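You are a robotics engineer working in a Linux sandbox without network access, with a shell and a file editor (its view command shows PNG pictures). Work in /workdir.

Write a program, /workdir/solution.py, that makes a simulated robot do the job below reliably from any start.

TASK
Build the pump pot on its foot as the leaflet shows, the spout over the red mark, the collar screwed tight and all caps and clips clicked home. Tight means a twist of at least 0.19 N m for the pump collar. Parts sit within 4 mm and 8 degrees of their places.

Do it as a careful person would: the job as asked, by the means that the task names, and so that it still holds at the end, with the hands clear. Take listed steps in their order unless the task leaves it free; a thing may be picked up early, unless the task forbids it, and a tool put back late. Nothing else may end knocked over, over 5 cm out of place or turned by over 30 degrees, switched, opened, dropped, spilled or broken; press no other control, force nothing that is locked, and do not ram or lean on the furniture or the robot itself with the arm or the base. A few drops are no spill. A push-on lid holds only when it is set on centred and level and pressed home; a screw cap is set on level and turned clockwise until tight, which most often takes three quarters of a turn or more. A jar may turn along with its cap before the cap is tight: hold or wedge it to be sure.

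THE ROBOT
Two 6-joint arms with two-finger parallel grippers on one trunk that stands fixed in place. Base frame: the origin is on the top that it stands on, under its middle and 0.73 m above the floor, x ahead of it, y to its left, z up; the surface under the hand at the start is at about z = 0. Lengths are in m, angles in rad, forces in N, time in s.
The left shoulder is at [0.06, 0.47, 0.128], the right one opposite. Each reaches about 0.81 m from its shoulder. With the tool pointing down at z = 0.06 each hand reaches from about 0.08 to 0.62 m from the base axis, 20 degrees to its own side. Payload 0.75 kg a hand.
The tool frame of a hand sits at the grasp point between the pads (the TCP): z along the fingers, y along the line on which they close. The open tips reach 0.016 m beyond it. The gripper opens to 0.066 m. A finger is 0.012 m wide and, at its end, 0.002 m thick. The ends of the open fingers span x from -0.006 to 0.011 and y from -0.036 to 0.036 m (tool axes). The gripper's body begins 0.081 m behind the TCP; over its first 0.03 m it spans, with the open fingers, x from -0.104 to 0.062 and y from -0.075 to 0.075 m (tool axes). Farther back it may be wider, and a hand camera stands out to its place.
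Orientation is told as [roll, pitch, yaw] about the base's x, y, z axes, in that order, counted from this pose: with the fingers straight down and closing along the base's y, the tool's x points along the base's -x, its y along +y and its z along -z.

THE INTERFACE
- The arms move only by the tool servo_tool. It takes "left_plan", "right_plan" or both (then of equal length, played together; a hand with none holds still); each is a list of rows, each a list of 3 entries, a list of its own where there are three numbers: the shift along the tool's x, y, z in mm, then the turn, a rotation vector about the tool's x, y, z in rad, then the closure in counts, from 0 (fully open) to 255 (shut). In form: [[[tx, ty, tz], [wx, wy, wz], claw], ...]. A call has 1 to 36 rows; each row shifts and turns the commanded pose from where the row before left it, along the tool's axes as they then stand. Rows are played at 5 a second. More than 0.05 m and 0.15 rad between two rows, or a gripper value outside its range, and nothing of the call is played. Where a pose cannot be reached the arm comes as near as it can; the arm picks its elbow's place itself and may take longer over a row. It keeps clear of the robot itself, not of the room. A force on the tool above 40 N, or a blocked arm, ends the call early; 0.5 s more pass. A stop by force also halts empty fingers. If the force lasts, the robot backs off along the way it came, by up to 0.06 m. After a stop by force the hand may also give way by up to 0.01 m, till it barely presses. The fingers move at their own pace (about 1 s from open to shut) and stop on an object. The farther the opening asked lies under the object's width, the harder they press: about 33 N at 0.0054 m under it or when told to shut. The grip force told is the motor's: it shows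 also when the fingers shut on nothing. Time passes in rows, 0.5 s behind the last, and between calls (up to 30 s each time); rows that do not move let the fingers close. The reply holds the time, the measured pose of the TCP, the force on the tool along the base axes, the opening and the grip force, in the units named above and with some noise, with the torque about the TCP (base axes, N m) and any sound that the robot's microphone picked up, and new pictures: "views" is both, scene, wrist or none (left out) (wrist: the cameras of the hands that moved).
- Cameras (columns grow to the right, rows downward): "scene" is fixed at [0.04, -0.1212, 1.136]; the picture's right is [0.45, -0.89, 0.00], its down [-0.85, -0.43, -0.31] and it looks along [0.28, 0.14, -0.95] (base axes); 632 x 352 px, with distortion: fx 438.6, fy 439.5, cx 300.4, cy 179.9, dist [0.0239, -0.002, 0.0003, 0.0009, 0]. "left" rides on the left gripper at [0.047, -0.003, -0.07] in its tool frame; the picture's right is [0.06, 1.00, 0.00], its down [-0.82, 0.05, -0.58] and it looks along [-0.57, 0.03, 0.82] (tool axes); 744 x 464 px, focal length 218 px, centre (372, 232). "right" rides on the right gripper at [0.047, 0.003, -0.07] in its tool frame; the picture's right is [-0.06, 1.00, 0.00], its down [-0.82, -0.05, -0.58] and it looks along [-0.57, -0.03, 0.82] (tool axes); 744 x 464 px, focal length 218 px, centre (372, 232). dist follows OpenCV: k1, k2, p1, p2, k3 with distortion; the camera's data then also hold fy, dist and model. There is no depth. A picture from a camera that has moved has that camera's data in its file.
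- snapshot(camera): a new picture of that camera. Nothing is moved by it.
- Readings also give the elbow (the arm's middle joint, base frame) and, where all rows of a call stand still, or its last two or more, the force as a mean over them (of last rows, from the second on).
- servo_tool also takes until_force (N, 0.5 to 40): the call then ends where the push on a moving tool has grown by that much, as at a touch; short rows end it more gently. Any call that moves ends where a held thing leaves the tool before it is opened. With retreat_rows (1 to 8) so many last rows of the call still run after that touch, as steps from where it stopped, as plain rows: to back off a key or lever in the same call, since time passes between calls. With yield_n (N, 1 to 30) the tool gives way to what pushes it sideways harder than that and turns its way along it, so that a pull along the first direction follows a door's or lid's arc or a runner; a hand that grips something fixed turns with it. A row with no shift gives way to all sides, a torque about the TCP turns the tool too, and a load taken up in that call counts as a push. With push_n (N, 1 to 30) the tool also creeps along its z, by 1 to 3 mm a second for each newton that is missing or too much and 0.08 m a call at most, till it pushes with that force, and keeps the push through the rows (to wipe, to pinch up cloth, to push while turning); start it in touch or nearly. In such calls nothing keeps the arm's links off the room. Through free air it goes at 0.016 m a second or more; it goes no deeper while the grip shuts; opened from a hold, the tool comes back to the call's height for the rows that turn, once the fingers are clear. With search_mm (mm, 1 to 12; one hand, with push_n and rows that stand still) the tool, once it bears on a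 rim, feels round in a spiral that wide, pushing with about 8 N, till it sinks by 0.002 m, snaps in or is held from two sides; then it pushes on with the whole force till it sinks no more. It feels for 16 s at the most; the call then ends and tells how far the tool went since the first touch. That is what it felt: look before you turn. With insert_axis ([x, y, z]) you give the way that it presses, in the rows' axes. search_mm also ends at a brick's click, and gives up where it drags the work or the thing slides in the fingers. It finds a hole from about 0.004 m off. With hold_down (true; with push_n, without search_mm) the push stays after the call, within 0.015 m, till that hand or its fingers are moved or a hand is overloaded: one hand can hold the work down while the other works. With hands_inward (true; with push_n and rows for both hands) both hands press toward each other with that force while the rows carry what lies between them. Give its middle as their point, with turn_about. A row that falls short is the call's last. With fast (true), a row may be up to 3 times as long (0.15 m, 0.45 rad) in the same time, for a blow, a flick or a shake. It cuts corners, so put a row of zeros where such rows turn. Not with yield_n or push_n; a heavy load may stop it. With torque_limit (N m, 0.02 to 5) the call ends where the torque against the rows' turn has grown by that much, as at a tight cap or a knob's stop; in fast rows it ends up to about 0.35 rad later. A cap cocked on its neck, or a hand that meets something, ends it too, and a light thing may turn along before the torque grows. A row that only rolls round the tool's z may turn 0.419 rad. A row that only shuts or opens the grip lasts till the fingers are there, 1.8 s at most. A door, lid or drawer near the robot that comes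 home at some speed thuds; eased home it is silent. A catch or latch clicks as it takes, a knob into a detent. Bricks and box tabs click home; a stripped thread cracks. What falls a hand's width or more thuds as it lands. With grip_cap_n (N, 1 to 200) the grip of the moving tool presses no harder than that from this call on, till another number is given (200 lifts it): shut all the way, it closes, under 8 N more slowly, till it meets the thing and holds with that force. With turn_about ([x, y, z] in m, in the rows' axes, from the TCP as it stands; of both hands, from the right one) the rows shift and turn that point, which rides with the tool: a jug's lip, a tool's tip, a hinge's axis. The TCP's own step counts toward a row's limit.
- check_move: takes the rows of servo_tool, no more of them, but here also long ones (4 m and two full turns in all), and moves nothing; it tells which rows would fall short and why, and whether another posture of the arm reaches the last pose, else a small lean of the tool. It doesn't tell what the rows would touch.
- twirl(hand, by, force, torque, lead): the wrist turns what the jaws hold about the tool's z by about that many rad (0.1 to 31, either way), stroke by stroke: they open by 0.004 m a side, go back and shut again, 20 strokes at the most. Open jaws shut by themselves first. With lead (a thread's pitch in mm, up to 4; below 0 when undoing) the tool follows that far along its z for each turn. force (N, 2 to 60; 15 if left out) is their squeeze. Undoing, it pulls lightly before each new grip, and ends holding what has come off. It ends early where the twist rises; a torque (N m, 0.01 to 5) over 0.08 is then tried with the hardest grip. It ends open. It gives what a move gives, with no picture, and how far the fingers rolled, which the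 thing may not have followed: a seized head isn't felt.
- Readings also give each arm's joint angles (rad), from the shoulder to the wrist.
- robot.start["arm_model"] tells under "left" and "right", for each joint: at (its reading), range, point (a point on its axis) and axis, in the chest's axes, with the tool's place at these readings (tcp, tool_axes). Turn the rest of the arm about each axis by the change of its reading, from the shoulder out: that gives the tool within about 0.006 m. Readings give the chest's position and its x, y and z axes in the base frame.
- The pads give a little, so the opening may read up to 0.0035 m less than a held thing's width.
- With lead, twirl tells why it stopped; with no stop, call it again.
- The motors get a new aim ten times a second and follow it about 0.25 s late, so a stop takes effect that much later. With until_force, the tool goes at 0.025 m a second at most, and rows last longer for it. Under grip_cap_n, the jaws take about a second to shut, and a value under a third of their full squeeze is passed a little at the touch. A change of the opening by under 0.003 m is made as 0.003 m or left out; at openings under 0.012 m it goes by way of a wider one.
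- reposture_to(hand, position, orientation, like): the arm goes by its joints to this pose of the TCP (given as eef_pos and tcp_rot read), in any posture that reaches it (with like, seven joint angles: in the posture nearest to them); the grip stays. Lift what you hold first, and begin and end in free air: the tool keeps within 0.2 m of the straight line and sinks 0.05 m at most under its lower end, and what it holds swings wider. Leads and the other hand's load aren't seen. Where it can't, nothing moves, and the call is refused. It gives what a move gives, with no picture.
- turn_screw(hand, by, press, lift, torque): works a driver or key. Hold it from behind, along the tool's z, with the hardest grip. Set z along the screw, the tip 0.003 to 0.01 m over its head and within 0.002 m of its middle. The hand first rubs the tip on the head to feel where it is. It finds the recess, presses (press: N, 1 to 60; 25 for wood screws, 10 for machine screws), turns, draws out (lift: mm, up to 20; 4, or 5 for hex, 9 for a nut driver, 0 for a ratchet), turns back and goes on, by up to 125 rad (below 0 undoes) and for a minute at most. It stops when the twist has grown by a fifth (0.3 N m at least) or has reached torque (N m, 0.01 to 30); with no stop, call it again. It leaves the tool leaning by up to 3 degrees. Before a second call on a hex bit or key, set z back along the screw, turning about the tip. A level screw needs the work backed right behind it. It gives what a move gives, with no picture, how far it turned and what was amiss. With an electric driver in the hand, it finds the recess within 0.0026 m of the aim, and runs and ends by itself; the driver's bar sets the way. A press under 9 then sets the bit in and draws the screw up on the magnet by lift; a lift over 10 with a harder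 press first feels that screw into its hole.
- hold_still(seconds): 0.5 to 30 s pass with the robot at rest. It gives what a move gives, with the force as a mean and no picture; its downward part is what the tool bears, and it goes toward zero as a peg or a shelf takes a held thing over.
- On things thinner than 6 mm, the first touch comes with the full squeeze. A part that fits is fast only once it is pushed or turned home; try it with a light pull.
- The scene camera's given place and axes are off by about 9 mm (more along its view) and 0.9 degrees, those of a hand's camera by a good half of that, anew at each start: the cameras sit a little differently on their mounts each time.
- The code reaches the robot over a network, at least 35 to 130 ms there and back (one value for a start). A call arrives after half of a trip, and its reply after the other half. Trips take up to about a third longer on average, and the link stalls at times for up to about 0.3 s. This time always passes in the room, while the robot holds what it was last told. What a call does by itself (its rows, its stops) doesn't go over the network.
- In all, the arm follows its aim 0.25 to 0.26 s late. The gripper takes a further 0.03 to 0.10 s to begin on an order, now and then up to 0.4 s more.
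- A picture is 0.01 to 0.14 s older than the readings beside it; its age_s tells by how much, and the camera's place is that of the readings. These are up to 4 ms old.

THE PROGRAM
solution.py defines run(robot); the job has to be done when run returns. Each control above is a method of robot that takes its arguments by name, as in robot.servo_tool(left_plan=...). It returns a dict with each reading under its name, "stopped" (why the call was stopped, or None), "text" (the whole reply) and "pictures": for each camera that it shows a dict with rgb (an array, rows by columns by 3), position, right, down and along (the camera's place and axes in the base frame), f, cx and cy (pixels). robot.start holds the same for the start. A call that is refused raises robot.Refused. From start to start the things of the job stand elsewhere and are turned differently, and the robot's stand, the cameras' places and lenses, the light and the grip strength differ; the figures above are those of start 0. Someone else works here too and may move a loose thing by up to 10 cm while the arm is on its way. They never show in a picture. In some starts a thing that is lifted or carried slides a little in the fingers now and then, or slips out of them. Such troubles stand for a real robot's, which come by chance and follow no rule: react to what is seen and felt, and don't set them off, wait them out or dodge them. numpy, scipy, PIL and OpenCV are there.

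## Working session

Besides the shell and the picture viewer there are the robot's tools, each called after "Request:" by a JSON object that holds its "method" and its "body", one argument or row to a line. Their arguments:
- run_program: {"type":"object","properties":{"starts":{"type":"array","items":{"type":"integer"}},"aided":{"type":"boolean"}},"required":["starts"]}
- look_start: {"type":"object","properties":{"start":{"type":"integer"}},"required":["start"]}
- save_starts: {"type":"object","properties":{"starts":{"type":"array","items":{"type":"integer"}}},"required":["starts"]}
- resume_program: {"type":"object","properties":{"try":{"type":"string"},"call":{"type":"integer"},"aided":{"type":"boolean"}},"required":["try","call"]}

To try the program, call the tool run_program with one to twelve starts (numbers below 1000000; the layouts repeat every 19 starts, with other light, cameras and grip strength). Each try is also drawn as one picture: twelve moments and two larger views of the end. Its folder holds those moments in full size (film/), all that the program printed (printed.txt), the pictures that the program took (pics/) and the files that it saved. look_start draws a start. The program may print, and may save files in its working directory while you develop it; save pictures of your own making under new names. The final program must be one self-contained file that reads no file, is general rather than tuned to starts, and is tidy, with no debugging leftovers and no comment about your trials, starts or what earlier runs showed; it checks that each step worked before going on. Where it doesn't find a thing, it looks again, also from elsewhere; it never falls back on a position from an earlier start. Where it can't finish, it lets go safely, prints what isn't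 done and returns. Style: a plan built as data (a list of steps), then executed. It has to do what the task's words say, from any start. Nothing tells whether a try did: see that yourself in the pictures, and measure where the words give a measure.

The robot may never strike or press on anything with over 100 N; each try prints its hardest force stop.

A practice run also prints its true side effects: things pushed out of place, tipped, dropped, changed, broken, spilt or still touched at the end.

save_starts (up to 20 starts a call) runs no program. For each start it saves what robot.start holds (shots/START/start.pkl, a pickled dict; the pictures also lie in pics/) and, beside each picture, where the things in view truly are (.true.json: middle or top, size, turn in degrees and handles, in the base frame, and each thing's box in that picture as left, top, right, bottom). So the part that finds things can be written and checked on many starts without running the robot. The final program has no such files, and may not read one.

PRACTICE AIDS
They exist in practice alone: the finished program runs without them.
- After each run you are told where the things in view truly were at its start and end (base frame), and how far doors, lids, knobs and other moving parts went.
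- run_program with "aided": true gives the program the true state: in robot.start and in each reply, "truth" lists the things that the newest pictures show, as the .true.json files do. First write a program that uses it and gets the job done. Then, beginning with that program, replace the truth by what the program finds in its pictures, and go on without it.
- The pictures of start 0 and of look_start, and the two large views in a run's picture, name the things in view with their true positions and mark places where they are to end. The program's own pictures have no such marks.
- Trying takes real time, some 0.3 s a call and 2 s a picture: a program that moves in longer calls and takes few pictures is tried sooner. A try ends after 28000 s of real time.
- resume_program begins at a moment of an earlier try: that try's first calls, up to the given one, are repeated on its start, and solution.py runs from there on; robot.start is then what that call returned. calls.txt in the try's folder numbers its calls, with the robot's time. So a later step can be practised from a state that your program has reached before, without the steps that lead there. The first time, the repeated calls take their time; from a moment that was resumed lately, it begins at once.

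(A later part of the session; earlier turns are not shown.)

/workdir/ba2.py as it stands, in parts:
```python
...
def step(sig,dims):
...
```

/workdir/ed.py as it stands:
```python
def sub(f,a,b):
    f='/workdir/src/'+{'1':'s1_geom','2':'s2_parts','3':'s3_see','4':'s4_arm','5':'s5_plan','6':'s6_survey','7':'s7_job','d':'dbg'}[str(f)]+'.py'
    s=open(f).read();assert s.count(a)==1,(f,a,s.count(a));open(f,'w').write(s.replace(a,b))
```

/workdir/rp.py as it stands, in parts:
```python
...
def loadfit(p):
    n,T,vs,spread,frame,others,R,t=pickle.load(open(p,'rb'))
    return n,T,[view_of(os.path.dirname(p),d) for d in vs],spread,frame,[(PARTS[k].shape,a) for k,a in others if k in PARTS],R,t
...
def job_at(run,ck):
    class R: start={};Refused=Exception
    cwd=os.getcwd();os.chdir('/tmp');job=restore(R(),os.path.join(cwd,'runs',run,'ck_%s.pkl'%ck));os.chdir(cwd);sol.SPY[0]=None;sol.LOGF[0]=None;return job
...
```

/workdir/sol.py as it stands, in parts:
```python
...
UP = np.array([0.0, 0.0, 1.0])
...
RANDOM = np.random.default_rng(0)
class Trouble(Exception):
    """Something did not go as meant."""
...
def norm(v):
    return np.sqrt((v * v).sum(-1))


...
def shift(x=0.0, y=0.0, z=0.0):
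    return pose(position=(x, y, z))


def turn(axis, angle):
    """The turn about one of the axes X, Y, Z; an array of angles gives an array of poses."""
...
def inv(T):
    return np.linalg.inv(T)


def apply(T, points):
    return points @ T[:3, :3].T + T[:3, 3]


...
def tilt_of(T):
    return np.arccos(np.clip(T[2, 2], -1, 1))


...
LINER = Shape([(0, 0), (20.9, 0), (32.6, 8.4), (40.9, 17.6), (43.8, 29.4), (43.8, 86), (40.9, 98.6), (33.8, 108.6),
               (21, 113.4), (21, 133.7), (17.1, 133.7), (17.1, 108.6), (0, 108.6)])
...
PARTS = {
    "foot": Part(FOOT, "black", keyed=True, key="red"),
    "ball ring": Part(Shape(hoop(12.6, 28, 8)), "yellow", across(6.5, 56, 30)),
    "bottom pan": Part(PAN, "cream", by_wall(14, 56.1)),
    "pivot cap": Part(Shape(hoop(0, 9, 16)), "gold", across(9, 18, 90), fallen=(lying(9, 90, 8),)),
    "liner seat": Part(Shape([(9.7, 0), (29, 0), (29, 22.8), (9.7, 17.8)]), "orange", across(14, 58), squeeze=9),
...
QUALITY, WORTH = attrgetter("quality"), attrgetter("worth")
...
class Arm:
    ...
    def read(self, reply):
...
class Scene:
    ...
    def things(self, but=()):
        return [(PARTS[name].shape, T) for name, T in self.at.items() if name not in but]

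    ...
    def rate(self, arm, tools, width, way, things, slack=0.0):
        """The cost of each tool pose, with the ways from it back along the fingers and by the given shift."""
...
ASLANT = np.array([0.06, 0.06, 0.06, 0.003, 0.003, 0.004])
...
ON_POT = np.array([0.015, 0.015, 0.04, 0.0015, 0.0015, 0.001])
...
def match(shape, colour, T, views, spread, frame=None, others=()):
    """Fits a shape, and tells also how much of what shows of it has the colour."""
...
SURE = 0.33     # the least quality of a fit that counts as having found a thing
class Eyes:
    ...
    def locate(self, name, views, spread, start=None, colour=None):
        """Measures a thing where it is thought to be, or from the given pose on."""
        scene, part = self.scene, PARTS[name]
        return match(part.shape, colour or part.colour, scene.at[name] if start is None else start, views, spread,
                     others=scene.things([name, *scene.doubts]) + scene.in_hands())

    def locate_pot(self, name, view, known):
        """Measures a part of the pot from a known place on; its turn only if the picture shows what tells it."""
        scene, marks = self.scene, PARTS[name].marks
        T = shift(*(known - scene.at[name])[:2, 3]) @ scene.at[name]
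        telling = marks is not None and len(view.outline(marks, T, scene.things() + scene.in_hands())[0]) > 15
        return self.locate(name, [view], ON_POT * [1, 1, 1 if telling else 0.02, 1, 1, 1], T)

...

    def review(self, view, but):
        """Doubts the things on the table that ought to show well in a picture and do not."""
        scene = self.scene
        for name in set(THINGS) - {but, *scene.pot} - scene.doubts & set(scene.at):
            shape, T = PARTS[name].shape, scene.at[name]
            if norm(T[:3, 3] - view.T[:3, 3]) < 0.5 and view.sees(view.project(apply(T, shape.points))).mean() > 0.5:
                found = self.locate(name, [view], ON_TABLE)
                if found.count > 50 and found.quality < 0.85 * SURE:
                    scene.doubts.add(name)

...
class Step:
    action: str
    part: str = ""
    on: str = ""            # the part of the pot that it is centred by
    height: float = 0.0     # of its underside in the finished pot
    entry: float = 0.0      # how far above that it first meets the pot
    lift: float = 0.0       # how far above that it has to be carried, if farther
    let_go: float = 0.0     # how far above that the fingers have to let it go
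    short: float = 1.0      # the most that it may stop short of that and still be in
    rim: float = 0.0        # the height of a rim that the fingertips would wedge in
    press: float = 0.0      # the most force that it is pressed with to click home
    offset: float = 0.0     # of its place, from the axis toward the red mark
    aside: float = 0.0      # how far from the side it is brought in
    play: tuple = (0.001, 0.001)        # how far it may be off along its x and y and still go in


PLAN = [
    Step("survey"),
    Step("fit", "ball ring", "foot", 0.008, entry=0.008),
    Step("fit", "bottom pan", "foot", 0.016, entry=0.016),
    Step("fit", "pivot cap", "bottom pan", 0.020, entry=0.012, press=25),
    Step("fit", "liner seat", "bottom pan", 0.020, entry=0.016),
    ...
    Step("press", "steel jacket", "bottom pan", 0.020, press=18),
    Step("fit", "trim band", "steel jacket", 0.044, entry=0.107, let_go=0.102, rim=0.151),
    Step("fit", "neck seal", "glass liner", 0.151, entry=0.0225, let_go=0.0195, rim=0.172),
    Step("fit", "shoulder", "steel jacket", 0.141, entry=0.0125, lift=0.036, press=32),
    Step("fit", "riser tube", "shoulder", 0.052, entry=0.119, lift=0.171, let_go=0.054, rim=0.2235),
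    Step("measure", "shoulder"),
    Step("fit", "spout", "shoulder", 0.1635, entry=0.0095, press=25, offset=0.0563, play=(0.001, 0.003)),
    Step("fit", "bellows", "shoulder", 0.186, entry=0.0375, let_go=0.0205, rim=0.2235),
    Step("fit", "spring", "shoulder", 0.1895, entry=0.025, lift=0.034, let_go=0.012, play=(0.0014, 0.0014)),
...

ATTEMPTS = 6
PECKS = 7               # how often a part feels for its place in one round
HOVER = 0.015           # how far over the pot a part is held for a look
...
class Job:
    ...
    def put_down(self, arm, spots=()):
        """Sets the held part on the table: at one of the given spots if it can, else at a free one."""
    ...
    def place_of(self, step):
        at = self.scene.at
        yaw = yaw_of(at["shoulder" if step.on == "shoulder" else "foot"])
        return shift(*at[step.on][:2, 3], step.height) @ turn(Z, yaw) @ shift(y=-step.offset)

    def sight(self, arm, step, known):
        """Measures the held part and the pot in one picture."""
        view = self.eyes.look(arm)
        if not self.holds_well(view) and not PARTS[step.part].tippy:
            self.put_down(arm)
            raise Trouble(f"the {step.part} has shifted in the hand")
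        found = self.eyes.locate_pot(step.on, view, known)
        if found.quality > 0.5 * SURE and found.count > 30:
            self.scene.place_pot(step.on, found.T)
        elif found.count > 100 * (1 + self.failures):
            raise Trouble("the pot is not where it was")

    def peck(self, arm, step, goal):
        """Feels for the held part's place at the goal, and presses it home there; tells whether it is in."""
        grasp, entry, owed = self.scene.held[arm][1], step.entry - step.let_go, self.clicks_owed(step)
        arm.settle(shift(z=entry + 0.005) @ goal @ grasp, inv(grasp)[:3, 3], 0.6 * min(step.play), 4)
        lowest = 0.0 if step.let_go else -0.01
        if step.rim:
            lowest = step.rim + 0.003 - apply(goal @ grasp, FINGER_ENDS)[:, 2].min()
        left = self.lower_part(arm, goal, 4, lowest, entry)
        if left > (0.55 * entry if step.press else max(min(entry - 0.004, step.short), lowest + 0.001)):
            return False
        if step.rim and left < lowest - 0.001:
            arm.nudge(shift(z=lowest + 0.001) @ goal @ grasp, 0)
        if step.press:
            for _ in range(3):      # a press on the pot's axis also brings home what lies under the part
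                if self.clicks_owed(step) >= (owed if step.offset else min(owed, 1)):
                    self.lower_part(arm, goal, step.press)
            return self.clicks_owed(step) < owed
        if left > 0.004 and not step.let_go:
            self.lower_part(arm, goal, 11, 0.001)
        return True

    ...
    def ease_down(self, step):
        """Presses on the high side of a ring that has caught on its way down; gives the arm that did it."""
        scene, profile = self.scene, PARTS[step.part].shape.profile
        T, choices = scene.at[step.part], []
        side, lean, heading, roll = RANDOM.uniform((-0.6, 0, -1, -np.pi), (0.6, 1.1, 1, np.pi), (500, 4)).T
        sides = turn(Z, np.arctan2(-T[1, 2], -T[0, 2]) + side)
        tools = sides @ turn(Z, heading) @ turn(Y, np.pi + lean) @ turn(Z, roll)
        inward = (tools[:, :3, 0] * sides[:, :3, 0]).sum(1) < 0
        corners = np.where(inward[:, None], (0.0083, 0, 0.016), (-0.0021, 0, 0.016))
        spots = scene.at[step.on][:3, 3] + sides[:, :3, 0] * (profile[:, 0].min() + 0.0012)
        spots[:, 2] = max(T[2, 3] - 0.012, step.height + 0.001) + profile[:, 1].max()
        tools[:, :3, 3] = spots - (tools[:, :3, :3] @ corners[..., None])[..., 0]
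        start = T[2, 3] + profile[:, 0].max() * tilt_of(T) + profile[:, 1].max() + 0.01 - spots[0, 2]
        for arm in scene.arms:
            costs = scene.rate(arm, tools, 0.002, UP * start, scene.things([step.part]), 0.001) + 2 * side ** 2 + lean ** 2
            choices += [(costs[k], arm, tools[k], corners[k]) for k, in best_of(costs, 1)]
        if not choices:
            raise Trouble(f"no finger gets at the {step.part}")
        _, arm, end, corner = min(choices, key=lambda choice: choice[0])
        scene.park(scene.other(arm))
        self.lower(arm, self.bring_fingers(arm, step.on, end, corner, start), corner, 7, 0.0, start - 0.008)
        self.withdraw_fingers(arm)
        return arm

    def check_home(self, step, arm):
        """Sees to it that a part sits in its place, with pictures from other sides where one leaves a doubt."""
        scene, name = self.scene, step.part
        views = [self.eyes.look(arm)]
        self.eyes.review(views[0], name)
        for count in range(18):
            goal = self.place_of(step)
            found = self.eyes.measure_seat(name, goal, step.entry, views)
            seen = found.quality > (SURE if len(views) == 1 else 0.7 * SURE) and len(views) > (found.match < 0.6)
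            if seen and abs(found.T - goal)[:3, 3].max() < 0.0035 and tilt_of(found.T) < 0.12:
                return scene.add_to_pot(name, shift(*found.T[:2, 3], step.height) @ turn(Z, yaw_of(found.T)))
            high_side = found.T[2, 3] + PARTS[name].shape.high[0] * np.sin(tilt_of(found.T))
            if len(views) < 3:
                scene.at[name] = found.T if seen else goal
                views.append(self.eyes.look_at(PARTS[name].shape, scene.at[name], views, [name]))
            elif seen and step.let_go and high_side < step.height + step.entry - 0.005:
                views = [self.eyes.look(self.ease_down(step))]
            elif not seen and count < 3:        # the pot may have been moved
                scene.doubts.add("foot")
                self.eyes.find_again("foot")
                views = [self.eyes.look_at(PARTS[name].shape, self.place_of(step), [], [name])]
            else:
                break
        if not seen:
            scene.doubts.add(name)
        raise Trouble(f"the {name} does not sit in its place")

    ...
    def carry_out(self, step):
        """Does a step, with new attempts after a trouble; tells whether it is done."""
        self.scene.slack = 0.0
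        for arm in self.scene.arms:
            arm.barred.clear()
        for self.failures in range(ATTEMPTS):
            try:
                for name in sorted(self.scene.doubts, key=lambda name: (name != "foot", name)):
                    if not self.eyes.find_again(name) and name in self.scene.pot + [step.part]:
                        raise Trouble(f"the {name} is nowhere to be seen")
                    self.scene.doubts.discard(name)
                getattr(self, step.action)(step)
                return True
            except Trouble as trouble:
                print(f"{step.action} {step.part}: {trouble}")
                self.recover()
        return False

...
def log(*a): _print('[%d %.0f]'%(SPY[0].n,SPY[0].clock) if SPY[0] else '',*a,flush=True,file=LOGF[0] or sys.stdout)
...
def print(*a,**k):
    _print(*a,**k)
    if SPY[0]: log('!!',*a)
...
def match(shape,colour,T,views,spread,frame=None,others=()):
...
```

```bash
cd /workdir; export OMP_NUM_THREADS=1; grep -h 'check_home glass\|TRUE' runs/040_start84/log.txt | head -12 | cut -c1-200; grep -h 'fit sight glass liner  m' runs/040_start84/log.txt | cut -c1-200; cat > t61.py <<'E'
from rp import *
import re,sys
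for run in sorted(sum((glob.glob('runs/%s_*'%r) for r in sys.argv[1:]),[])):
    L=open(run+'/log.txt').read().split('\n')
    cs=sorted({int(re.match(r'\[(\d+)',l).group(1)) for l in L if 'fit sight glass liner  m' in l})
    out=[]
    for c in cs:
        p=sorted(glob.glob(run+'/fits/%04d_*glassliner.pkl'%c))[-1]
        n,T,views,spread,frame,others,R,truth=loadfit(p)
        J=[a for s,a in others if s is PARTS['steel jacket'].shape]
        if not J: continue
        r=match(LINER,'metal',T,views,spread,frame,others)
        F=[match(LINER,'metal',T@shift(z=.06)@turn(Z,a)@turn(X,.1)@shift(z=-.06),views,[.04,.04,.01,.002,.002,.002],None,others) for a in np.arange(6)*np.pi/3]
        f=max(F,key=QUALITY)
        out.append('%d: q%.2f lean q%.2f t%.1f (%s)'%(c,r.quality,f.quality,np.degrees(tilt_of(f.T)),truth and truth['tilt']))
    print(run[5:],*out,sep='  | ')
E
time python t61.py 040 039
```

```text
[62 88] == checkpoint 0 TRUE [349. -30.  16.]
[104 159] == checkpoint 1 TRUE [349. -24.  12.]
[149 211] == checkpoint 2 TRUE [349. -24.  30.]
[189 257] == checkpoint 3 TRUE [349. -24.  28.]
[242 309] == checkpoint 4 TRUE [349. -24.  32.]
[287 362] fit check_home glass liner  m0.58 c0.96 n356 moved [-0.2  0.   0. ]° [ 1.   0.1 -0.8]mm mid [356.8 -21.7 104.1] tilt 0.2 true [349. -24. 105.] 0 -111.0
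[287 362] fit check_home glass liner  m0.59 c0.96 n355 moved [-0.2  0.1  0. ]° [ 1.1 -0.1 -1.3]mm mid [356.9 -22.  103.6] tilt 0.2 true [349. -24. 105.] 0 -111.0
[287 362] fit check_home glass liner  m0.59 c0.96 n357 moved [-0.2  0.1  0. ]° [ 1.1 -0.  -9.1]mm mid [356.9 -21.9 103.7] tilt 0.2 true [349. -24. 105.] 0 -111.0
[287 362] fit check_home glass liner  m0.21 c0.91 n306 moved [-0.9 -1.9 -0.1]° [ 0.8  0.  -0.9]mm mid [356.3 -41.3  99. ] tilt 16.2 true [349. -24. 105.] 0 -111.0
[287 362] fit check_home glass liner  m0.48 c0.94 n301 moved [ 6.4  0.  -0.4]° [ -4.5   1.2 -10. ]mm mid [364.9 -34.7  89.9] tilt 22.1 true [349. -24. 105.] 0 -111.0
[287 362] fit check_home glass liner  m0.28 c0.88 n318 moved [ 2.   5.9 -0.2]° [-5.5 -1.5  0.2]mm mid [369.8 -23.6 100.1] tilt 23.0 true [349. -24. 105.] 0 -111.0
[287 362] fit check_home glass liner  m0.19 c0.78 n329 moved [-2.1  4.  -0.1]° [-0.7 -0.7 -0.7]mm mid [369.1  -8.9  99.3] tilt 21.4 true [349. -24. 105.] 0 -111.0
[528 652] fit sight glass liner  m0.70 c0.80 n294 moved [ 0.   0.1 -0. ]° [ 1.3 -0.5 -0.6]mm mid [356.2 -20.7 104.3] tilt 0.1 true [349. -23. 105.] 0 -112.0
[573 713] fit sight glass liner  m0.48 c0.77 n271 moved [ 1.  -0.5  0. ]° [-0.8 -0.7  0.2]mm mid [355.3 -21.4 105.1] tilt 1.1 true [348. -23. 107.] 7 -107.0
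[620 778] fit sight glass liner  m0.52 c0.76 n293 moved [-0.5 -0.5 -0. ]° [-2.2 -0.1 -0.8]mm mid [353.7 -20.3 104. ] tilt 0.7 true [348. -23. 107.] 7 -107.0
[638 792] fit sight glass liner  m0.58 c0.73 n269 moved [ 0.6 -1.1 -0. ]° [-2.   0.1  0. ]mm mid [354.  -20.1 104.9] tilt 1.3 true [348. -24. 107.] 7 -107.0
[723 900] fit sight glass liner  m0.46 c0.71 n284 moved [ 0.  -0.4 -0. ]° [-1.9 -0.8 -0.3]mm mid [353.4 -20.2 104.6] tilt 0.4 true [347. -24. 107.] 7 -107.0
[725 902] fit sight glass liner  m0.48 c0.74 n290 moved [-0.4 -1.2  0. ]° [-1.7 -1.6 -1.2]mm mid [353.6 -21.  103.7] tilt 1.3 true [347. -24. 107.] 7 -107.0
[741 915] fit sight glass liner  m0.54 c0.76 n256 moved [ 0.3 -1.  -0. ]° [-0.5 -0.1  0.4]mm mid [354.8 -19.5 105.2] tilt 1.1 true [348. -23. 107.] 7 -107.0
[863 1079] fit sight glass liner  m0.52 c0.77 n294 moved [-0.1 -1.4 -0. ]° [-2.  -1.5  1.2]mm mid [354.  -20.7 106. ] tilt 1.4 true [348. -24. 107.] 6 -107.0
[865 1081] fit sight glass liner  m0.52 c0.76 n310 moved [ 0.3 -1.6  0. ]° [-1.7 -1.2  0.9]mm mid [354.3 -20.3 105.7] tilt 1.6 true [348. -24. 107.] 6 -107.0
039_start57  | 507: q0.59 lean q0.59 t0.4 (0)
039_start59  | 554: q0.50 lean q0.52 t1.1 (0)  | 597: q0.54 lean q0.54 t0.1 (0)
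039_start61  | 523: q0.60 lean q0.64 t4.7 (0)  | 576: q0.47 lean q0.47 t0.4 (1)
039_start62  | 598: q0.45 lean q0.45 t0.2 (0)
039_start63  | 520: q0.48 lean q0.48 t0.5 (0)
039_start64  | 528: q0.43 lean q0.42 t5.0 (0)  | 573: q0.47 lean q0.47 t0.2 (0)  | 634: q0.41 lean q0.43 t3.5 (0)  | 677: q0.47 lean q0.46 t0.1 (0)
039_start66  | 572: q0.43 lean q0.44 t1.3 (0)  | 618: q0.45 lean q0.44 t0.3 (0)
039_start67  | 534: q0.54 lean q0.53 t0.4 (0)
039_start69  | 518: q0.46 lean q0.47 t0.2 (0)
039_start70  | 658: q0.09 lean q0.20 t8.9 (90)  | 672: q0.16 lean q0.16 t7.4 (90)  | 694: q0.10 lean q0.18 t7.5 (90)  | 696: q0.08 lean q0.17 t6.9 (90)
039_start71  | 475: q0.53 lean q0.54 t1.3 (0)
039_start74  | 507: q0.44 lean q0.44 t1.7 (0)
040_start77  | 546: q0.59 lean q0.59 t0.2 (0)
040_start79  | 496: q0.57 lean q0.57 t0.2 (0)
040_start81  | 534: q0.56 lean q0.56 t0.0 (0)  | 584: q0.53 lean q0.54 t0.6 (0)  | 631: q0.56 lean q0.55 t2.0 (0)  | 674: q0.57 lean q0.58 t0.2 (0)
040_start82  | 508: q0.57 lean q0.58 t0.2 (0)  | 591: q0.56 lean q0.59 t1.1 (0)  | 593: q0.58 lean q0.55 t0.6 (0)
040_start83  | 498: q0.50 lean q0.46 t3.8 (0)
040_start84  | 528: q0.56 lean q0.56 t0.1 (0)  | 573: q0.37 lean q0.43 t4.2 (7)  | 620: q0.39 lean q0.50 t6.9 (7)  | 638: q0.43 lean q0.48 t7.4 (7)  | 723: q0.38 lean q0.50 t7.3 (7)  | 725: q0.34 lean q0.49 t7.3 (7)  | 741: q0.41 lean q0.45 t7.1 (7)  | 863: q0.38 lean q0.53 t6.7 (6)  | 865: q0.41 lean q0.53 t6.3 (6)
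040_start85  | 525: q0.56 lean q0.55 t0.3 (0)  | 527: q0.54 lean q0.56 t0.4 (0)
040_start87  | 609: q0.49 lean q0.49 t0.3 (0)  | 660: q0.50 lean q0.50 t1.2 (0)  | 662: q0.51 lean q0.51 t0.3 (0)
040_start89  | 498: q0.43 lean q0.39 t5.0 (0)
040_start91  | 491: q0.50 lean q0.49 t0.9 (0)
040_start92  | 512: q0.52 lean q0.52 t0.3 (0)  | 564: q0.52 lean q0.54 t2.4 (0)  | 609: q0.52 lean q0.51 t0.5 (0)  | 652: q0.57 lean q0.57 t0.3 (0)
040_start93  | 519: q0.52 lean q0.54 t1.6 (0)
real	0m25.179s
user	0m24.690s
sys	0m0.371s
```

```bash
cd /workdir; export OMP_NUM_THREADS=1; cp -r src src_bak8b; cat > e60.py <<'E'
from ed import sub
sub(7,'''    rim: float = 0.0        # the height of a rim that the fingertips would wedge in''','''    rim: float = 0.0        # the height that the fingertips stay above, so as not to wedge in a rim''')
sub(7,'let_go=0.102, rim=0.151)','let_go=0.102, rim=0.154)')
sub(7,'entry=0.0225, let_go=0.0195, rim=0.172)','entry=0.0225, let_go=0.018, rim=0.1731)')
sub(7,'let_go=0.054, rim=0.2235)','let_go=0.054, rim=0.226)')
sub(7,'let_go=0.0205, rim=0.2235)','let_go=0.0205, rim=0.2265)')
sub(7,'lowest = step.rim + 0.003 - apply','lowest = step.rim - apply')
sub(7,'ATTEMPTS = 6\n','ATTEMPTS = 9\n')
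sub(7,'''        for self.failures in range(ATTEMPTS):
            try:''','''        for attempt in range(ATTEMPTS):
            self.failures = min(attempt, 5)
            try:''')
sub(7,'''        """Presses on the high side of a ring that has caught on its way down; gives the arm that did it."""
        scene, profile = self.scene, PARTS[step.part].shape.profile
        T, choices = scene.at[step.part], []
        side, lean, heading, roll = RANDOM.uniform((-0.6, 0, -1, -np.pi), (0.6, 1.1, 1, np.pi), (500, 4)).T
        sides = turn(Z, np.arctan2(-T[1, 2], -T[0, 2]) + side)
''','''        """Presses on the high side of a part that has caught on its way down; gives the arm that did it."""
        scene, profile = self.scene, PARTS[step.part].shape.profile
        T, bore, choices = scene.at[step.part], profile[:, 0].min(), []
        side, lean, heading, roll, out = RANDOM.uniform((-1, -0.6, -1, -np.pi, 0), (1, 1.1, 1, np.pi, 0.012), (2000, 5)).T
        sides = turn(Z, np.arctan2(-T[1, 2], -T[0, 2]) + side * (0.6 if bore else np.pi))
''')
sub(7,'''        spots = scene.at[step.on][:3, 3] + sides[:, :3, 0] * (profile[:, 0].min() + 0.0012)
''','''        spots = scene.at[step.on][:3, 3] + sides[:, :3, 0] * np.maximum(bore + 0.0012, out)[:, None]
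''')
sub(7,'''            costs = scene.rate(arm, tools, 0.002, UP * start, scene.things([step.part]), 0.001) + 2 * side ** 2 + lean ** 2
''','''            costs = scene.rate(arm, tools, 0.002, UP * start, scene.things([step.part]), 0.001)
            costs += 0.7 * side ** 2 + lean ** 2 + 2 * (lean < 0)
''')
sub(7,'''            high_side = found.T[2, 3] + PARTS[name].shape.high[0] * np.sin(tilt_of(found.T))
            if len(views) < 3:''','''            if len(views) < 3:''')
sub(7,'''            elif seen and step.let_go and high_side < step.height + step.entry - 0.005:
''','''            elif seen and step.let_go and (found.T[2, 3] + PARTS[name].shape.profile[:, 0].min() * np.sin(tilt_of(found.T))
                                           < step.height + step.entry - 0.0015):        # it is on, but wedged
''')
sub(7,'''        found = self.eyes.locate_pot(step.on, view, known)
        if found.quality > 0.5''','''        if self.failures and step.on == "glass liner" and self.eyes.leans(step.on, view):
            self.put_down(arm)
            raise Trouble(f"the {step.on} has come to lean")
        found = self.eyes.locate_pot(step.on, view, known)
        if found.quality > 0.5''')
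sub(6,'''    def review(self, view, but):''','''    def leans(self, name, view):
        """Tells whether a part that stands free in the pot leans; if it does, it no longer counts as put in."""
        scene, middle = self.scene, shift(*PARTS[name].shape.middle)
        found = max((self.locate(name, [view], ASLANT * 0.7, scene.at[name] @ middle @ spun @ turn(X, 0.1) @ inv(middle))
                     for spun in turn(Z, np.arange(6) * np.pi / 3)), key=QUALITY)
        if tilt_of(found.T) > 0.07 and found.quality > max(1.13 * self.locate(name, [view], ON_POT).quality, SURE):
            scene.at[name] = found.T
            scene.pot.remove(name)
        return name not in scene.pot

    def review(self, view, but):''')
E
python e60.py; cat src/s[0-9]*.py src/dbg.py > sol.py
cat > t62.py <<'E'
from rp import *
import time
class Done(Exception): pass
def fake(self,arm,on,end,tip,over):
    ax=self.scene.at[on][:3,3];p=apply(end,tip)-ax
    print('   ',arm.side,'lean %.0f'%np.degrees(np.pi-tilt_of(end)),'spot r %.1f at %.0f z %.1f'%(norm(p[:2])*1e3,np.degrees(np.arctan2(p[1],p[0])),apply(end,tip)[2]*1e3),'hand at %.0f'%np.degrees(np.arctan2(-end[1,2],-end[0,2])),'over %.0f'%(over*1e3));raise Done
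Job.bring_fingers=fake;Scene.park=lambda s,a:None
for run in ('040_start81','040_start79','040_start87','040_start92','040_start89'):
  for k,dz,t in ((11,.008,.1),(9,.012,.25),(8,.09,.15),(14,.015,.3)):
    job=job_at(run,k-1);step=PLAN[k];print(run,step.part)
    for a in (0,2,4):
        job.scene.at[step.part]=shift(z=dz)@shift(*job.place_of(step)[:3,3])@turn(Z,a)@turn(Y,-t);t0=time.time()
        try: job.ease_down(step)
        except Done: pass
        except Trouble as e: print('   ',e)
print(time.time()-t0)
E
python t62.py
```

```text
040_start81 riser tube
    left lean 15 spot r 3.6 at -34 z 186.0 hand at 99 over 19
    left lean 24 spot r 10.8 at 12 z 186.0 hand at 170 over 19
    left lean 17 spot r 3.4 at -122 z 186.0 hand at 94 over 19
040_start81 neck seal
    left lean 28 spot r 23.6 at 4 z 160.0 hand at 60 over 28
    left lean 24 spot r 23.6 at 106 z 160.0 hand at 94 over 28
    right lean 23 spot r 23.6 at -130 z 160.0 hand at -143 over 28
040_start81 trim band
    left lean 32 spot r 56.2 at 17 z 138.0 hand at 62 over 31
    left lean 21 spot r 56.2 at 115 z 138.0 hand at 76 over 31
    right lean 22 spot r 56.2 at -130 z 138.0 hand at -107 over 31Traceback (most recent call last):
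  File "/workdir/t62.py", line 10, in <module>
    job=job_at(run,k-1);step=PLAN[k];print(run,step.part)
  File "/workdir/rp.py", line 14, in job_at
    cwd=os.getcwd();os.chdir('/tmp');job=restore(R(),os.path.join(cwd,'runs',run,'ck_%s.pkl'%ck));os.chdir(cwd);sol.SPY[0]=None;sol.LOGF[0]=None;return job
                                         ~~~~~~~^^^^^^^^^^^^^^^^^^^^^^^^^^^^^^^^^^^^^^^^^^^^^^^^^
  File "/workdir/sol.py", line 2341, in restore
    S=pickle.load(open(path,'rb'));SPY[0]=Spy(robot,S['n']);job=Job.__new__(Job);arms=[]
                  ~~~~^^^^^^^^^^^
FileNotFoundError: [Errno 2] No such file or directory: '/workdir/runs/040_start81/ck_13.pkl'
```

```bash
cd /workdir; awk '/===== 13/{f=1} /===== 14/{f=0} f' runs/040_start91/log.txt | grep -v 'fit check_home\|   at \|settle\|review' | cut -c1-190 | head -120
```

```text
[676 875] ===== 13 fit spout
[684 898] fit spout  m0.52 c0.88 n198 moved [ 0.2 -0.3  0.2]° [ 2.   0.3 -1. ]mm mid [ 131.6 -365.3    8.2] tilt 0.4 true [ 130. -361.    7.] 90 -16.0
[684 898] fit spout  m0.42 c0.85 n205 moved [ 0.1 -0.1 -3.6]° [ 1.3  0.9 -0.4]mm mid [ 130.9 -364.7    8.9] tilt 0.2 true [ 130. -361.    7.] 90 -16.0
[684 898] fit spout  m0.65 c0.87 n205 moved [-0.4 -0.2  0.1]° [ 0.3 -0.1  0.1]mm mid [ 129.9 -365.6    6.8] tilt 90.0 true [ 130. -361.    7.] 90 -16.0
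[684 898] fit spout  m0.63 c0.88 n196 moved [-0.1  0.3 -0.4]° [0.3 0.  0.2]mm mid [ 129.9 -365.5    6.9] tilt 89.7 true [ 130. -361.    7.] 90 -16.0
[684 898] fit spout  m0.81 c0.88 n191 moved [-0.1 -0.1 -0.1]° [ 0.2 -0.1 -0. ]mm mid [ 129.8 -365.6    6.7] tilt 90.0 true [ 130. -361.    7.] 90 -16.0
[684 898] fit spout  m0.58 c0.87 n210 moved [-0.1 -0.1  0.6]° [ 0.1  0.1 -0.1]mm mid [ 129.7 -365.4    6.6] tilt 89.9 true [ 130. -361.    7.] 90 -16.0
[684 898] fit spout  m0.45 c0.82 n199 moved [ 0.3 -0.1 -3.9]° [ 1.6  0.6 -0.5]mm mid [ 131.2 -365.     8.8] tilt 179.7 true [ 130. -361.    7.] 90 -16.0
[684 898] fit spout  m0.45 c0.82 n190 moved [-0.3 -0.4 -0.8]° [ 1.8 -0.2 -0.3]mm mid [ 131.4 -365.7    9. ] tilt 179.5 true [ 130. -361.    7.] 90 -16.0
[684 898] next_move spout right w53 cost 9.2 pitch 128 stop [228.5 122.9]
[687 911] jaws right 63.8
[690 914] fit approach spout  m0.73 c0.80 n109 moved [ 0.2 -0.5 -0.2]° [-0.4  0.3  0. ]mm mid [ 129.4 -365.3    6.7] tilt 90.6 true [ 130. -361.    7.] 90 -16.0
[696 920] fit approach spout  m0.76 c0.79 n142 moved [ 0.2 -0.4 -0. ]° [ 0.4 -0.2 -0.2]mm mid [ 129.8 -365.5    6.5] tilt 91.1 true [ 130. -361.    7.] 90 -16.0
[701 925] jaws right 52.8
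[706 930] fit take spout hand m0.84 c0.82 n173 moved [ 0.1 -2.  -0.3]° [-0.6  0.1 -0.2]mm mid [ 144.6 -358.    49.6] tilt 92.8 true [ 144. -353.   51.] 90 18.0
[706 930] fit take spout hand m0.86 c0.86 n106 moved [-1.3  7.8 -0.9]° [-1.3 -0.2  0.5]mm mid [ 144.4 -358.4   49.8] tilt 83.0 true [ 144. -353.   51.] 90 18.0
[711 942] fit put_down spout hand m0.84 c0.89 n173 moved [-1.   1.9 -0.4]° [-0.4 -0.1  0. ]mm mid [239.9 121.   33.1] tilt 87.9 true [239. 125.  35.] 87 157.0
[711 942] fit put_down spout hand m0.85 c0.88 n167 moved [-2.   1.9 -0.8]° [-0.3 -0.3 -0.1]mm mid [239.8 121.   33.3] tilt 87.9 true [239. 125.  35.] 87 157.0
[715 946] lower 3 [ 3.2 -0.8 -0.7] F [-0.4  8.   6.8]
[717 948] jaws right 60.8
[720 951] fit put_down spout  m0.94 c0.89 n126 moved [-0.2  0.6  4.1]° [-0.1 -2.4 -0.5]mm mid [242.2 119.9   6.2] tilt 90.6 true [242. 124.   7.] 90 149.0
[726 961] fit spout  m0.49 c0.87 n222 moved [-0.  -0.1 -0.9]° [-3.1 -0.6 -0.3]mm mid [239.2 119.2   9. ] tilt 0.1 true [242. 124.   7.] 90 149.0
[726 961] fit spout  m0.47 c0.85 n220 moved [-0.  -0.3 -0.3]° [-3.2  0.4 -0.1]mm mid [239.  120.2   9.1] tilt 0.3 true [242. 124.   7.] 90 149.0
[726 961] fit spout  m0.61 c0.86 n207 moved [ 0.3 -0.1 -0.4]° [ 0.2 -0.1 -0.1]mm mid [242.4 119.7   6.6] tilt 90.2 true [242. 124.   7.] 90 149.0
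[726 961] fit spout  m0.61 c0.85 n206 moved [ 0.3 -0.2  0. ]° [ 0.  -0.1 -0. ]mm mid [242.3 119.7   6.7] tilt 89.7 true [242. 124.   7.] 90 149.0
[726 961] fit spout  m0.74 c0.91 n220 moved [ 0.5 -0.1 -0. ]° [ 0.  -0.  -0.2]mm mid [242.3 119.9   6.5] tilt 89.8 true [242. 124.   7.] 90 149.0
[726 961] fit spout  m0.61 c0.86 n208 moved [ 0.3 -0.   0.2]° [ 0.   0.1 -0.1]mm mid [242.3 120.    6.6] tilt 90.1 true [242. 124.   7.] 90 149.0
[726 961] fit spout  m0.48 c0.82 n208 moved [ 0.1 -0.3 -0. ]° [-2.8 -1.9 -0.4]mm mid [239.4 117.9   8.9] tilt 179.7 true [242. 124.   7.] 90 149.0
[726 961] fit spout  m0.49 c0.81 n206 moved [ 0.2 -0.4 -0.5]° [-3.  -0.8 -0.1]mm mid [239.2 119.    9.1] tilt 179.5 true [242. 124.   7.] 90 149.0
[726 961] next_move spout left w53 cost 2.9 pitch 38 stop [169.1  57.4]
[729 970] jaws left 66.0
[732 978] fit approach spout  m0.84 c0.63 n116 moved [-0.1 -0.5 -0.4]° [-2.1  0.2  0.3]mm mid [240.1 120.    6.8] tilt 89.3 true [242. 124.   7.] 90 149.0
[737 982] fit approach spout  m0.76 c0.64 n152 moved [ 0.1 -0.1 -0.1]° [ 0.1 -0.2  0.1]mm mid [240.3 119.8   6.9] tilt 89.2 true [242. 124.   7.] 90 149.0
[746 991] jaws left 52.8
[751 996] fit take spout hand m0.84 c0.71 n182 moved [-0.3 -1.  -0.3]° [-0.1  0.8 -0.6]mm mid [241.4 121.   53.3] tilt 90.5 true [242. 125.  53.] 90 16.0
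[751 996] fit take spout hand m0.84 c0.72 n182 moved [-0.5 -1.1 -0.4]° [ 0.   0.8 -0.8]mm mid [241.6 121.1  53.3] tilt 90.6 true [242. 125.  53.] 90 16.0
[754 1005] fit put_down spout hand m0.82 c0.89 n181 moved [-0.7  0.9 -0.5]° [ 0.2 -0.1 -0.2]mm mid [169.9  57.4  50.1] tilt 2.0 true [170.  62.  51.] 1 -126.0
[754 1005] fit put_down spout hand m0.83 c0.89 n182 moved [-1.2  0.9 -0.7]° [ 0.3 -0.1 -0.4]mm mid [169.9  57.4  50.3] tilt 2.3 true [170.  62.  51.] 1 -126.0
[762 1012] lower 3 [ 1.2 -0.2  0.5] F [-0.8 -0.8  5.7]
[764 1014] jaws left 60.2
[767 1018] fit put_down spout  m0.88 c0.89 n121 moved [-0.2  0.2  0.3]° [ 2.4 -0.9 -0.1]mm mid [171.   57.5   9.1] tilt 0.3 true [171.  61.  10.] 0 -125.0
[773 1032] fit spout  m0.78 c0.86 n181 moved [ 0.9 -0.7  0.3]° [ 0.5 -0.6  0.7]mm mid [171.4  56.8  10. ] tilt 1.2 true [171.  61.  10.] 0 -125.0
[773 1032] fit spout  m0.54 c0.77 n181 moved [ 0.5 -0.3 -0.7]° [ 0.6 -1.2  0.1]mm mid [171.6  56.2   9.3] tilt 0.6 true [171.  61.  10.] 0 -125.0
[773 1032] fit spout  m0.56 c0.81 n170 moved [-0.3 -0.3  0.4]° [-1.2 -1.7  0.3]mm mid [169.8  55.7   7. ] tilt 90.0 true [171.  61.  10.] 0 -125.0
[773 1032] fit spout  m0.47 c0.74 n181 moved [-0.   0.2 -0. ]° [-0.8 -2.2  0.1]mm mid [170.2  55.3   6.8] tilt 90.1 true [171.  61.  10.] 0 -125.0
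[773 1032] fit spout  m0.47 c0.75 n171 moved [-0.1 -0.1 -0.2]° [-0.9 -1.8  0.4]mm mid [170.1  55.7   7.1] tilt 90.0 true [171.  61.  10.] 0 -125.0
[773 1032] fit spout  m0.51 c0.76 n170 moved [-0.   0.  -0.2]° [-0.8 -2.2  0.2]mm mid [170.2  55.3   6.9] tilt 90.0 true [171.  61.  10.] 0 -125.0
[773 1032] fit spout  m0.58 c0.75 n170 moved [ 0.7 -0.5 -1. ]° [-1.9  0.5 -0.3]mm mid [169.   57.9   9. ] tilt 179.2 true [171.  61.  10.] 0 -125.0
[773 1032] fit spout  m0.59 c0.75 n170 moved [ 0.6 -0.6 -0.3]° [ 0.6 -1.   0.3]mm mid [171.6  56.5   9.5] tilt 179.2 true [171.  61.  10.] 0 -125.0
[773 1032] next_move spout right w13 cost 1.9 pitch 6 stop None
[776 1039] jaws right 29.8
[779 1046] fit approach spout  m0.84 c0.85 n106 moved [ 0.3  0.3 -0.1]° [-0.3  0.2 -0. ]mm mid [171.1  57.   10. ] tilt 1.4 true [171.  61.  10.] 0 -125.0
[787 1053] fit approach spout  m0.82 c0.84 n134 moved [ 0.   0.2 -0.1]° [ 0.3 -0.2 -0. ]mm mid [171.3  56.8  10. ] tilt 1.3 true [171.  61.  10.] 0 -125.0
[793 1058] jaws right 12.8
[798 1063] fit take spout hand m0.77 c0.79 n187 moved [-1.3  0.2  0.7]° [-0.3  0.1 -1.5]mm mid [171.7  53.1  48.7] tilt 1.3 true [171.  58.  47.] 2 -126.0
[798 1063] fit take spout hand m0.81 c0.79 n187 moved [-1.1  2.   0.7]° [-0.6  0.2 -2.4]mm mid [171.7  53.1  49.4] tilt 2.4 true [171.  58.  47.] 2 -126.0
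[803 1074] fit sight spout hand m0.73 c0.64 n125 moved [0.5 3.  0. ]° [-0.7 -0.1 -0.8]mm mid [329.4 -50.  198.3] tilt 3.2 true [329. -45. 197.] 1 91.0
[803 1074] fit sight spout hand m0.71 c0.78 n126 moved [-1.9  9.3  0.9]° [-2.9  0.   0.3]mm mid [331.  -49.6 196.9] tilt 9.8 true [329. -45. 197.] 1 91.0
[803 1074] fit sight shoulder  m0.70 c0.78 n307 moved [ 0.2 -0.1  0.6]° [ 0.4 -0.2 -0.3]mm mid [274.  -50.8 181.8] tilt 0.2 true [273. -46. 181.] 0 90.0
[813 1084] lower 4 [ 0.7 -0.2 14.1] F [3.8 3.6 7.9]
[816 1086] fit sight spout hand m0.78 c0.70 n112 moved [ 0.8 -1.2  1.3]° [-1.3 -0.1 -1.6]mm mid [331.  -51.7 200.9] tilt 1.3 true [328. -47. 199.] 9 91.0
[816 1086] fit sight spout hand m0.79 c0.70 n113 moved [ 0.8 -1.2  1.1]° [-1.  -0.1 -2.1]mm mid [330.6 -51.7 201.2] tilt 1.4 true [328. -47. 199.] 9 91.0
[816 1086] fit sight shoulder  m0.48 c0.57 n176 moved [-0.5 -0.5  0.7]° [-1.2  0.5  0.3]mm mid [272.4 -50.2 182.4] tilt 0.7 true [271. -46. 181.] 0 90.0
[819 1095] fit put_down spout hand m0.74 c0.90 n156 moved [ 1.9  1.1 -2.2]° [ 2.3 -0.1  0.3]mm mid [122.4  44.1  48.7] tilt 3.0 true [122.  48.  47.] 8 -173.0
[819 1095] fit put_down spout hand m0.87 c0.90 n189 moved [ 1.8 -5.2 -2.1]° [ 3.5 -0.1  1. ]mm mid [122.4  43.4  48.8] tilt 5.9 true [122.  48.  47.] 8 -173.0
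[824 1100] lower 3 [0.8 1.1 3.7] F [0.5 4.  7. ]
[826 1102] jaws right 20.8
[829 1106] fit put_down spout  m0.80 c0.89 n133 moved [ 0.2 -0.4 -0.1]° [0.4 0.9 0.2]mm mid [122.1  48.2   9.5] tilt 0.4 true [122.  52.  10.] 0 -175.0
[835 1121] fit spout  m0.76 c0.91 n177 moved [ 0.2 -0.7  0. ]° [-0.1 -1.4  0. ]mm mid [122.   46.8   9.3] tilt 0.7 true [122.  52.  10.] 0 -175.0
[835 1121] fit spout  m0.51 c0.78 n162 moved [-0.1 -0.7 -0.6]° [-0.  -1.4 -0.2]mm mid [122.1  46.8   9. ] tilt 0.7 true [122.  52.  10.] 0 -175.0
[835 1121] fit spout  m0.40 c0.64 n152 moved [-0.1 -0.5  0. ]° [-2.9 -1.6 -0.1]mm mid [119.2  46.6   6.6] tilt 90.5 true [122.  52.  10.] 0 -175.0
[835 1121] fit spout  m0.42 c0.77 n155 moved [0.  0.  0.6]° [ 2.4 -1.6 -0.2]mm mid [124.5  46.6   6.5] tilt 90.0 true [122.  52.  10.] 0 -175.0
[835 1121] fit spout  m0.39 c0.70 n162 moved [0.3 0.1 0.1]° [ 1.   4.3 -0.2]mm mid [123.1  52.5   6.5] tilt 90.0 true [122.  52.  10.] 0 -175.0
[835 1121] fit spout  m0.39 c0.64 n162 moved [-0.1 -0.5 -0.4]° [-3.  -1.8  0. ]mm mid [119.1  46.4   6.7] tilt 90.5 true [122.  52.  10.] 0 -175.0
[835 1121] fit spout  m0.59 c0.75 n157 moved [-0.  -0.6  0.2]° [-0.1 -1.5 -0.1]mm mid [122.   46.7   9.2] tilt 179.4 true [122.  52.  10.] 0 -175.0
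[835 1121] fit spout  m0.62 c0.78 n185 moved [-0.1 -0.6 -0.1]° [-0.1 -1.4 -0.2]mm mid [122.   46.7   9. ] tilt 179.4 true [122.  52.  10.] 0 -175.0
[835 1121] next_move spout right w13 cost 1.7 pitch 6 stop None
[838 1126] jaws right 29.8
[843 1138] fit approach spout  m0.78 c0.88 n132 moved [-0.1 -0.2  0. ]° [-0.1  1.5  0.1]mm mid [121.9  48.3   9.4] tilt 0.9 true [122.  52.  10.] 0 -175.0
[846 1140] fit approach spout  m0.82 c0.87 n165 moved [ 0.   0.  -0.1]° [-0.  -0.1  0. ]mm mid [121.9  48.2   9.4] tilt 0.9 true [122.  52.  10.] 0 -175.0
[856 1149] jaws right 12.8
[861 1154] fit take spout hand m0.85 c0.89 n190 moved [-0.8  0.2  0.6]° [ 0.5  0.3 -1.6]mm mid [121.2  45.6  56.1] tilt 0.6 true [121.  50.  55.] 1 -175.0
[861 1154] fit take spout hand m0.87 c0.89 n192 moved [-0.6  2.2  0.7]° [ 0.2  0.4 -2.6]mm mid [121.2  45.6  56.9] tilt 2.7 true [121.  50.  55.] 1 -175.0
[864 1162] fit sight spout hand m0.75 c0.70 n128 moved [-0.4  3.   0.1]° [-0.7 -0.  -0.7]mm mid [328.4 -48.5 201. ] tilt 3.4 true [327. -44. 200.] 0 92.0
[864 1162] fit sight spout hand m0.84 c0.87 n108 moved [ 3.1  8.3 -0. ]° [-1.7 -0.1 -1.1]mm mid [328.7 -48.9 200.9] tilt 8.8 true [327. -44. 200.] 0 92.0
[864 1162] fit sight shoulder  m0.67 c0.78 n306 moved [-0.4  0.3 -0.4]° [0.1 0.2 0.4]mm mid [272.9 -50.4 182.5] tilt 0.5 true [272. -46. 181.] 0 90.0
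[878 1176] lower 4 [2.2 1.1 6. ] F [ 4.7  4.2 14.5]
[881 1178] fit sight spout hand m0.89 c0.85 n92 moved [-0.2  0.6  0.1]° [ 0.2  0.1 -0.4]mm mid [328.4 -49.7 197.4] tilt 0.9 true [328. -45. 196.] 8 92.0
[881 1178] fit sight spout hand m0.89 c0.85 n95 moved [-0.2  0.3  0.1]° [ 1.   0.2 -1.5]mm mid [327.3 -49.7 198.3] tilt 0.6 true [328. -45. 196.] 8 92.0
[881 1178] fit sight shoulder  m0.72 c0.53 n165 moved [-0.2  1.1 -0. ]° [-1.1  0.3  0.6]mm mid [271.7 -50.2 182.7] tilt 1.1 true [271. -45. 181.] 0 93.0
[884 1187] fit put_down spout hand m0.76 c0.85 n164 moved [-1.5 -1.  -0.3]° [ 1.   0.2 -1.1]mm mid [146.   50.6  49.7] tilt 1.4 true [146.  56.  47.] 9 -174.0
[884 1187] fit put_down spout hand m0.85 c0.88 n162 moved [-2.1 -6.1 -0.3]° [1.2 0.2 0.1]mm mid [145.9  51.1  49.2] tilt 6.2 true [146.  56.  47.] 9 -174.0
[889 1192] lower 3 [1.  1.1 3.9] F [ 0.4 -0.1  9.7]
[891 1194] jaws right 20.8
[894 1197] fit put_down spout  m0.78 c0.89 n137 moved [ 0.1 -0.1 -0.3]° [0.5 1.1 0.1]mm mid [146.5  52.4   9.4] tilt 0.2 true [146.  56.  10.] 0 -175.0
[900 1210] fit spout  m0.80 c0.84 n187 moved [-0.   0.1  0.4]° [-0.3 -0.4  1.4]mm mid [146.2  52.   10.6] tilt 0.1 true [146.  56.  10.] 0 -175.0
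[900 1210] fit spout  m0.59 c0.75 n170 moved [0.1 0.2 0.4]° [-0.1 -0.4  1.4]mm mid [146.3  52.   10.6] tilt 0.2 true [146.  56.  10.] 0 -175.0
[900 1210] fit spout  m0.45 c0.72 n170 moved [-0.  -0.2  0.7]° [-3.7 -0.8  0.7]mm mid [142.7  51.6   7.4] tilt 90.2 true [146.  56.  10.] 0 -175.0
[900 1210] fit spout  m0.43 c0.83 n198 moved [-0.5  0.1  0.1]° [ 3.4 -4.4 -0.8]mm mid [149.8  48.1   5.9] tilt 90.1 true [146.  56.  10.] 0 -175.0
[900 1210] fit spout  m0.41 c0.70 n179 moved [-0.1 -0.2  0.2]° [-3.6 -0.6  0.7]mm mid [142.9  51.8   7.4] tilt 89.8 true [146.  56.  10.] 0 -175.0
[900 1210] fit spout  m0.39 c0.71 n178 moved [ 0.1 -0.   1. ]° [-3.7 -1.1  0.7]mm mid [142.7  51.3   7.4] tilt 90.0 true [146.  56.  10.] 0 -175.0
[900 1210] fit spout  m0.64 c0.74 n172 moved [-0.4  0.1  0.6]° [-0.3  0.2  1.3]mm mid [146.2  52.6  10.6] tilt 179.6 true [146.  56.  10.] 0 -175.0
[900 1210] fit spout  m0.62 c0.75 n168 moved [-0.   0.1  0. ]° [-0.2 -0.5  1.4]mm mid [146.3  51.9  10.6] tilt 179.9 true [146.  56.  10.] 0 -175.0
[900 1210] next_move spout right w13 cost 1.7 pitch 6 stop None
[903 1217] jaws right 29.8
[906 1222] fit approach spout  m0.76 c0.88 n132 moved [-0.3  0.1 -0.2]° [ 0.1 -0.2 -0.1]mm mid [146.3  51.8  10.5] tilt 0.3 true [146.  56.  10.] 0 -175.0
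[909 1225] fit approach spout  m0.78 c0.89 n166 moved [-0.  0.  0.]° [-0.2  0.3  0. ]mm mid [146.1  52.1  10.6] tilt 0.4 true [146.  56.  10.] 0 -175.0
[914 1230] jaws right 12.8
[919 1234] fit take spout hand m0.83 c0.89 n190 moved [-0.6 -0.2  0.5]° [-0.1  0.3 -1.1]mm mid [145.4  49.9  49.8] tilt 1.6 true [145.  54.  48.] 1 -175.0
[919 1234] fit take spout hand m0.86 c0.87 n156 moved [0.  1.9 0.5]° [-0.4  0.4 -2.2]mm mid [145.4  49.9  50.7] tilt 3.3 true [145.  54.  48.] 1 -175.0
[922 1244] fit sight spout hand m0.72 c0.64 n131 moved [-0.1  1.7  0.3]° [-0.7 -0.1 -0.2]mm mid [327.1 -50.9 200.2] tilt 2.1 true [326. -46. 199.] 1 91.0
[922 1244] fit sight spout hand m0.84 c0.86 n112 moved [2.5 9.2 0.4]° [-2.3 -0.1 -0.3]mm mid [327.8 -51.2 199.7] tilt 10.0 true [326. -46. 199.] 1 91.0
[922 1244] fit sight shoulder  m0.67 c0.77 n345 moved [-0.3  0.2  1.8]° [0.6 0.6 0.6]mm mid [271.6 -49.8 182.7] tilt 0.4 true [271. -45. 181.] 0 93.0
[929 1252] lower 4 [ 1.8 -0.3 14.6] F [ 6.7  6.7 12.3]
[932 1254] fit sight spout hand m0.88 c0.84 n86 moved [0.1 0.3 0.3]° [ 0.3  0.  -0.3]mm mid [325.6 -48.4 196.5] tilt 0.5 true [324. -43. 196.] 9 94.0
[932 1254] fit sight spout hand m0.89 c0.84 n86 moved [0.1 0.  0.3]° [ 1.2  0.1 -1.5]mm mid [324.5 -48.5 197.5] tilt 0.2 true [324. -43. 196.] 9 94.0
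[932 1254] fit sight shoulder  m0.73 c0.53 n166 moved [-0.1  0.8 -0. ]° [-2.4 -0.   0.7]mm mid [268.5 -50.4 182.8] tilt 0.8 true [268. -46. 182.] 1 92.0
[935 1262] fit put_down spout hand m0.75 c0.84 n162 moved [-0.8 -1.5 -0.3]° [ 1.4  0.1 -1.4]mm mid [130.5  47.7  49. ] tilt 2.0 true [130.  51.  47.] 10 36.0
[935 1262] fit put_down spout hand m0.75 c0.83 n164 moved [-0.7 -1.3 -0.2]° [ 1.6  0.2 -1.8]mm mid [130.3  48.   49.3] tilt 1.8 true [130.  51.  47.] 10 36.0
[942 1269] lower 3 [0.3 0.4 6.1] F [-1.  -8.3  7.2]
```

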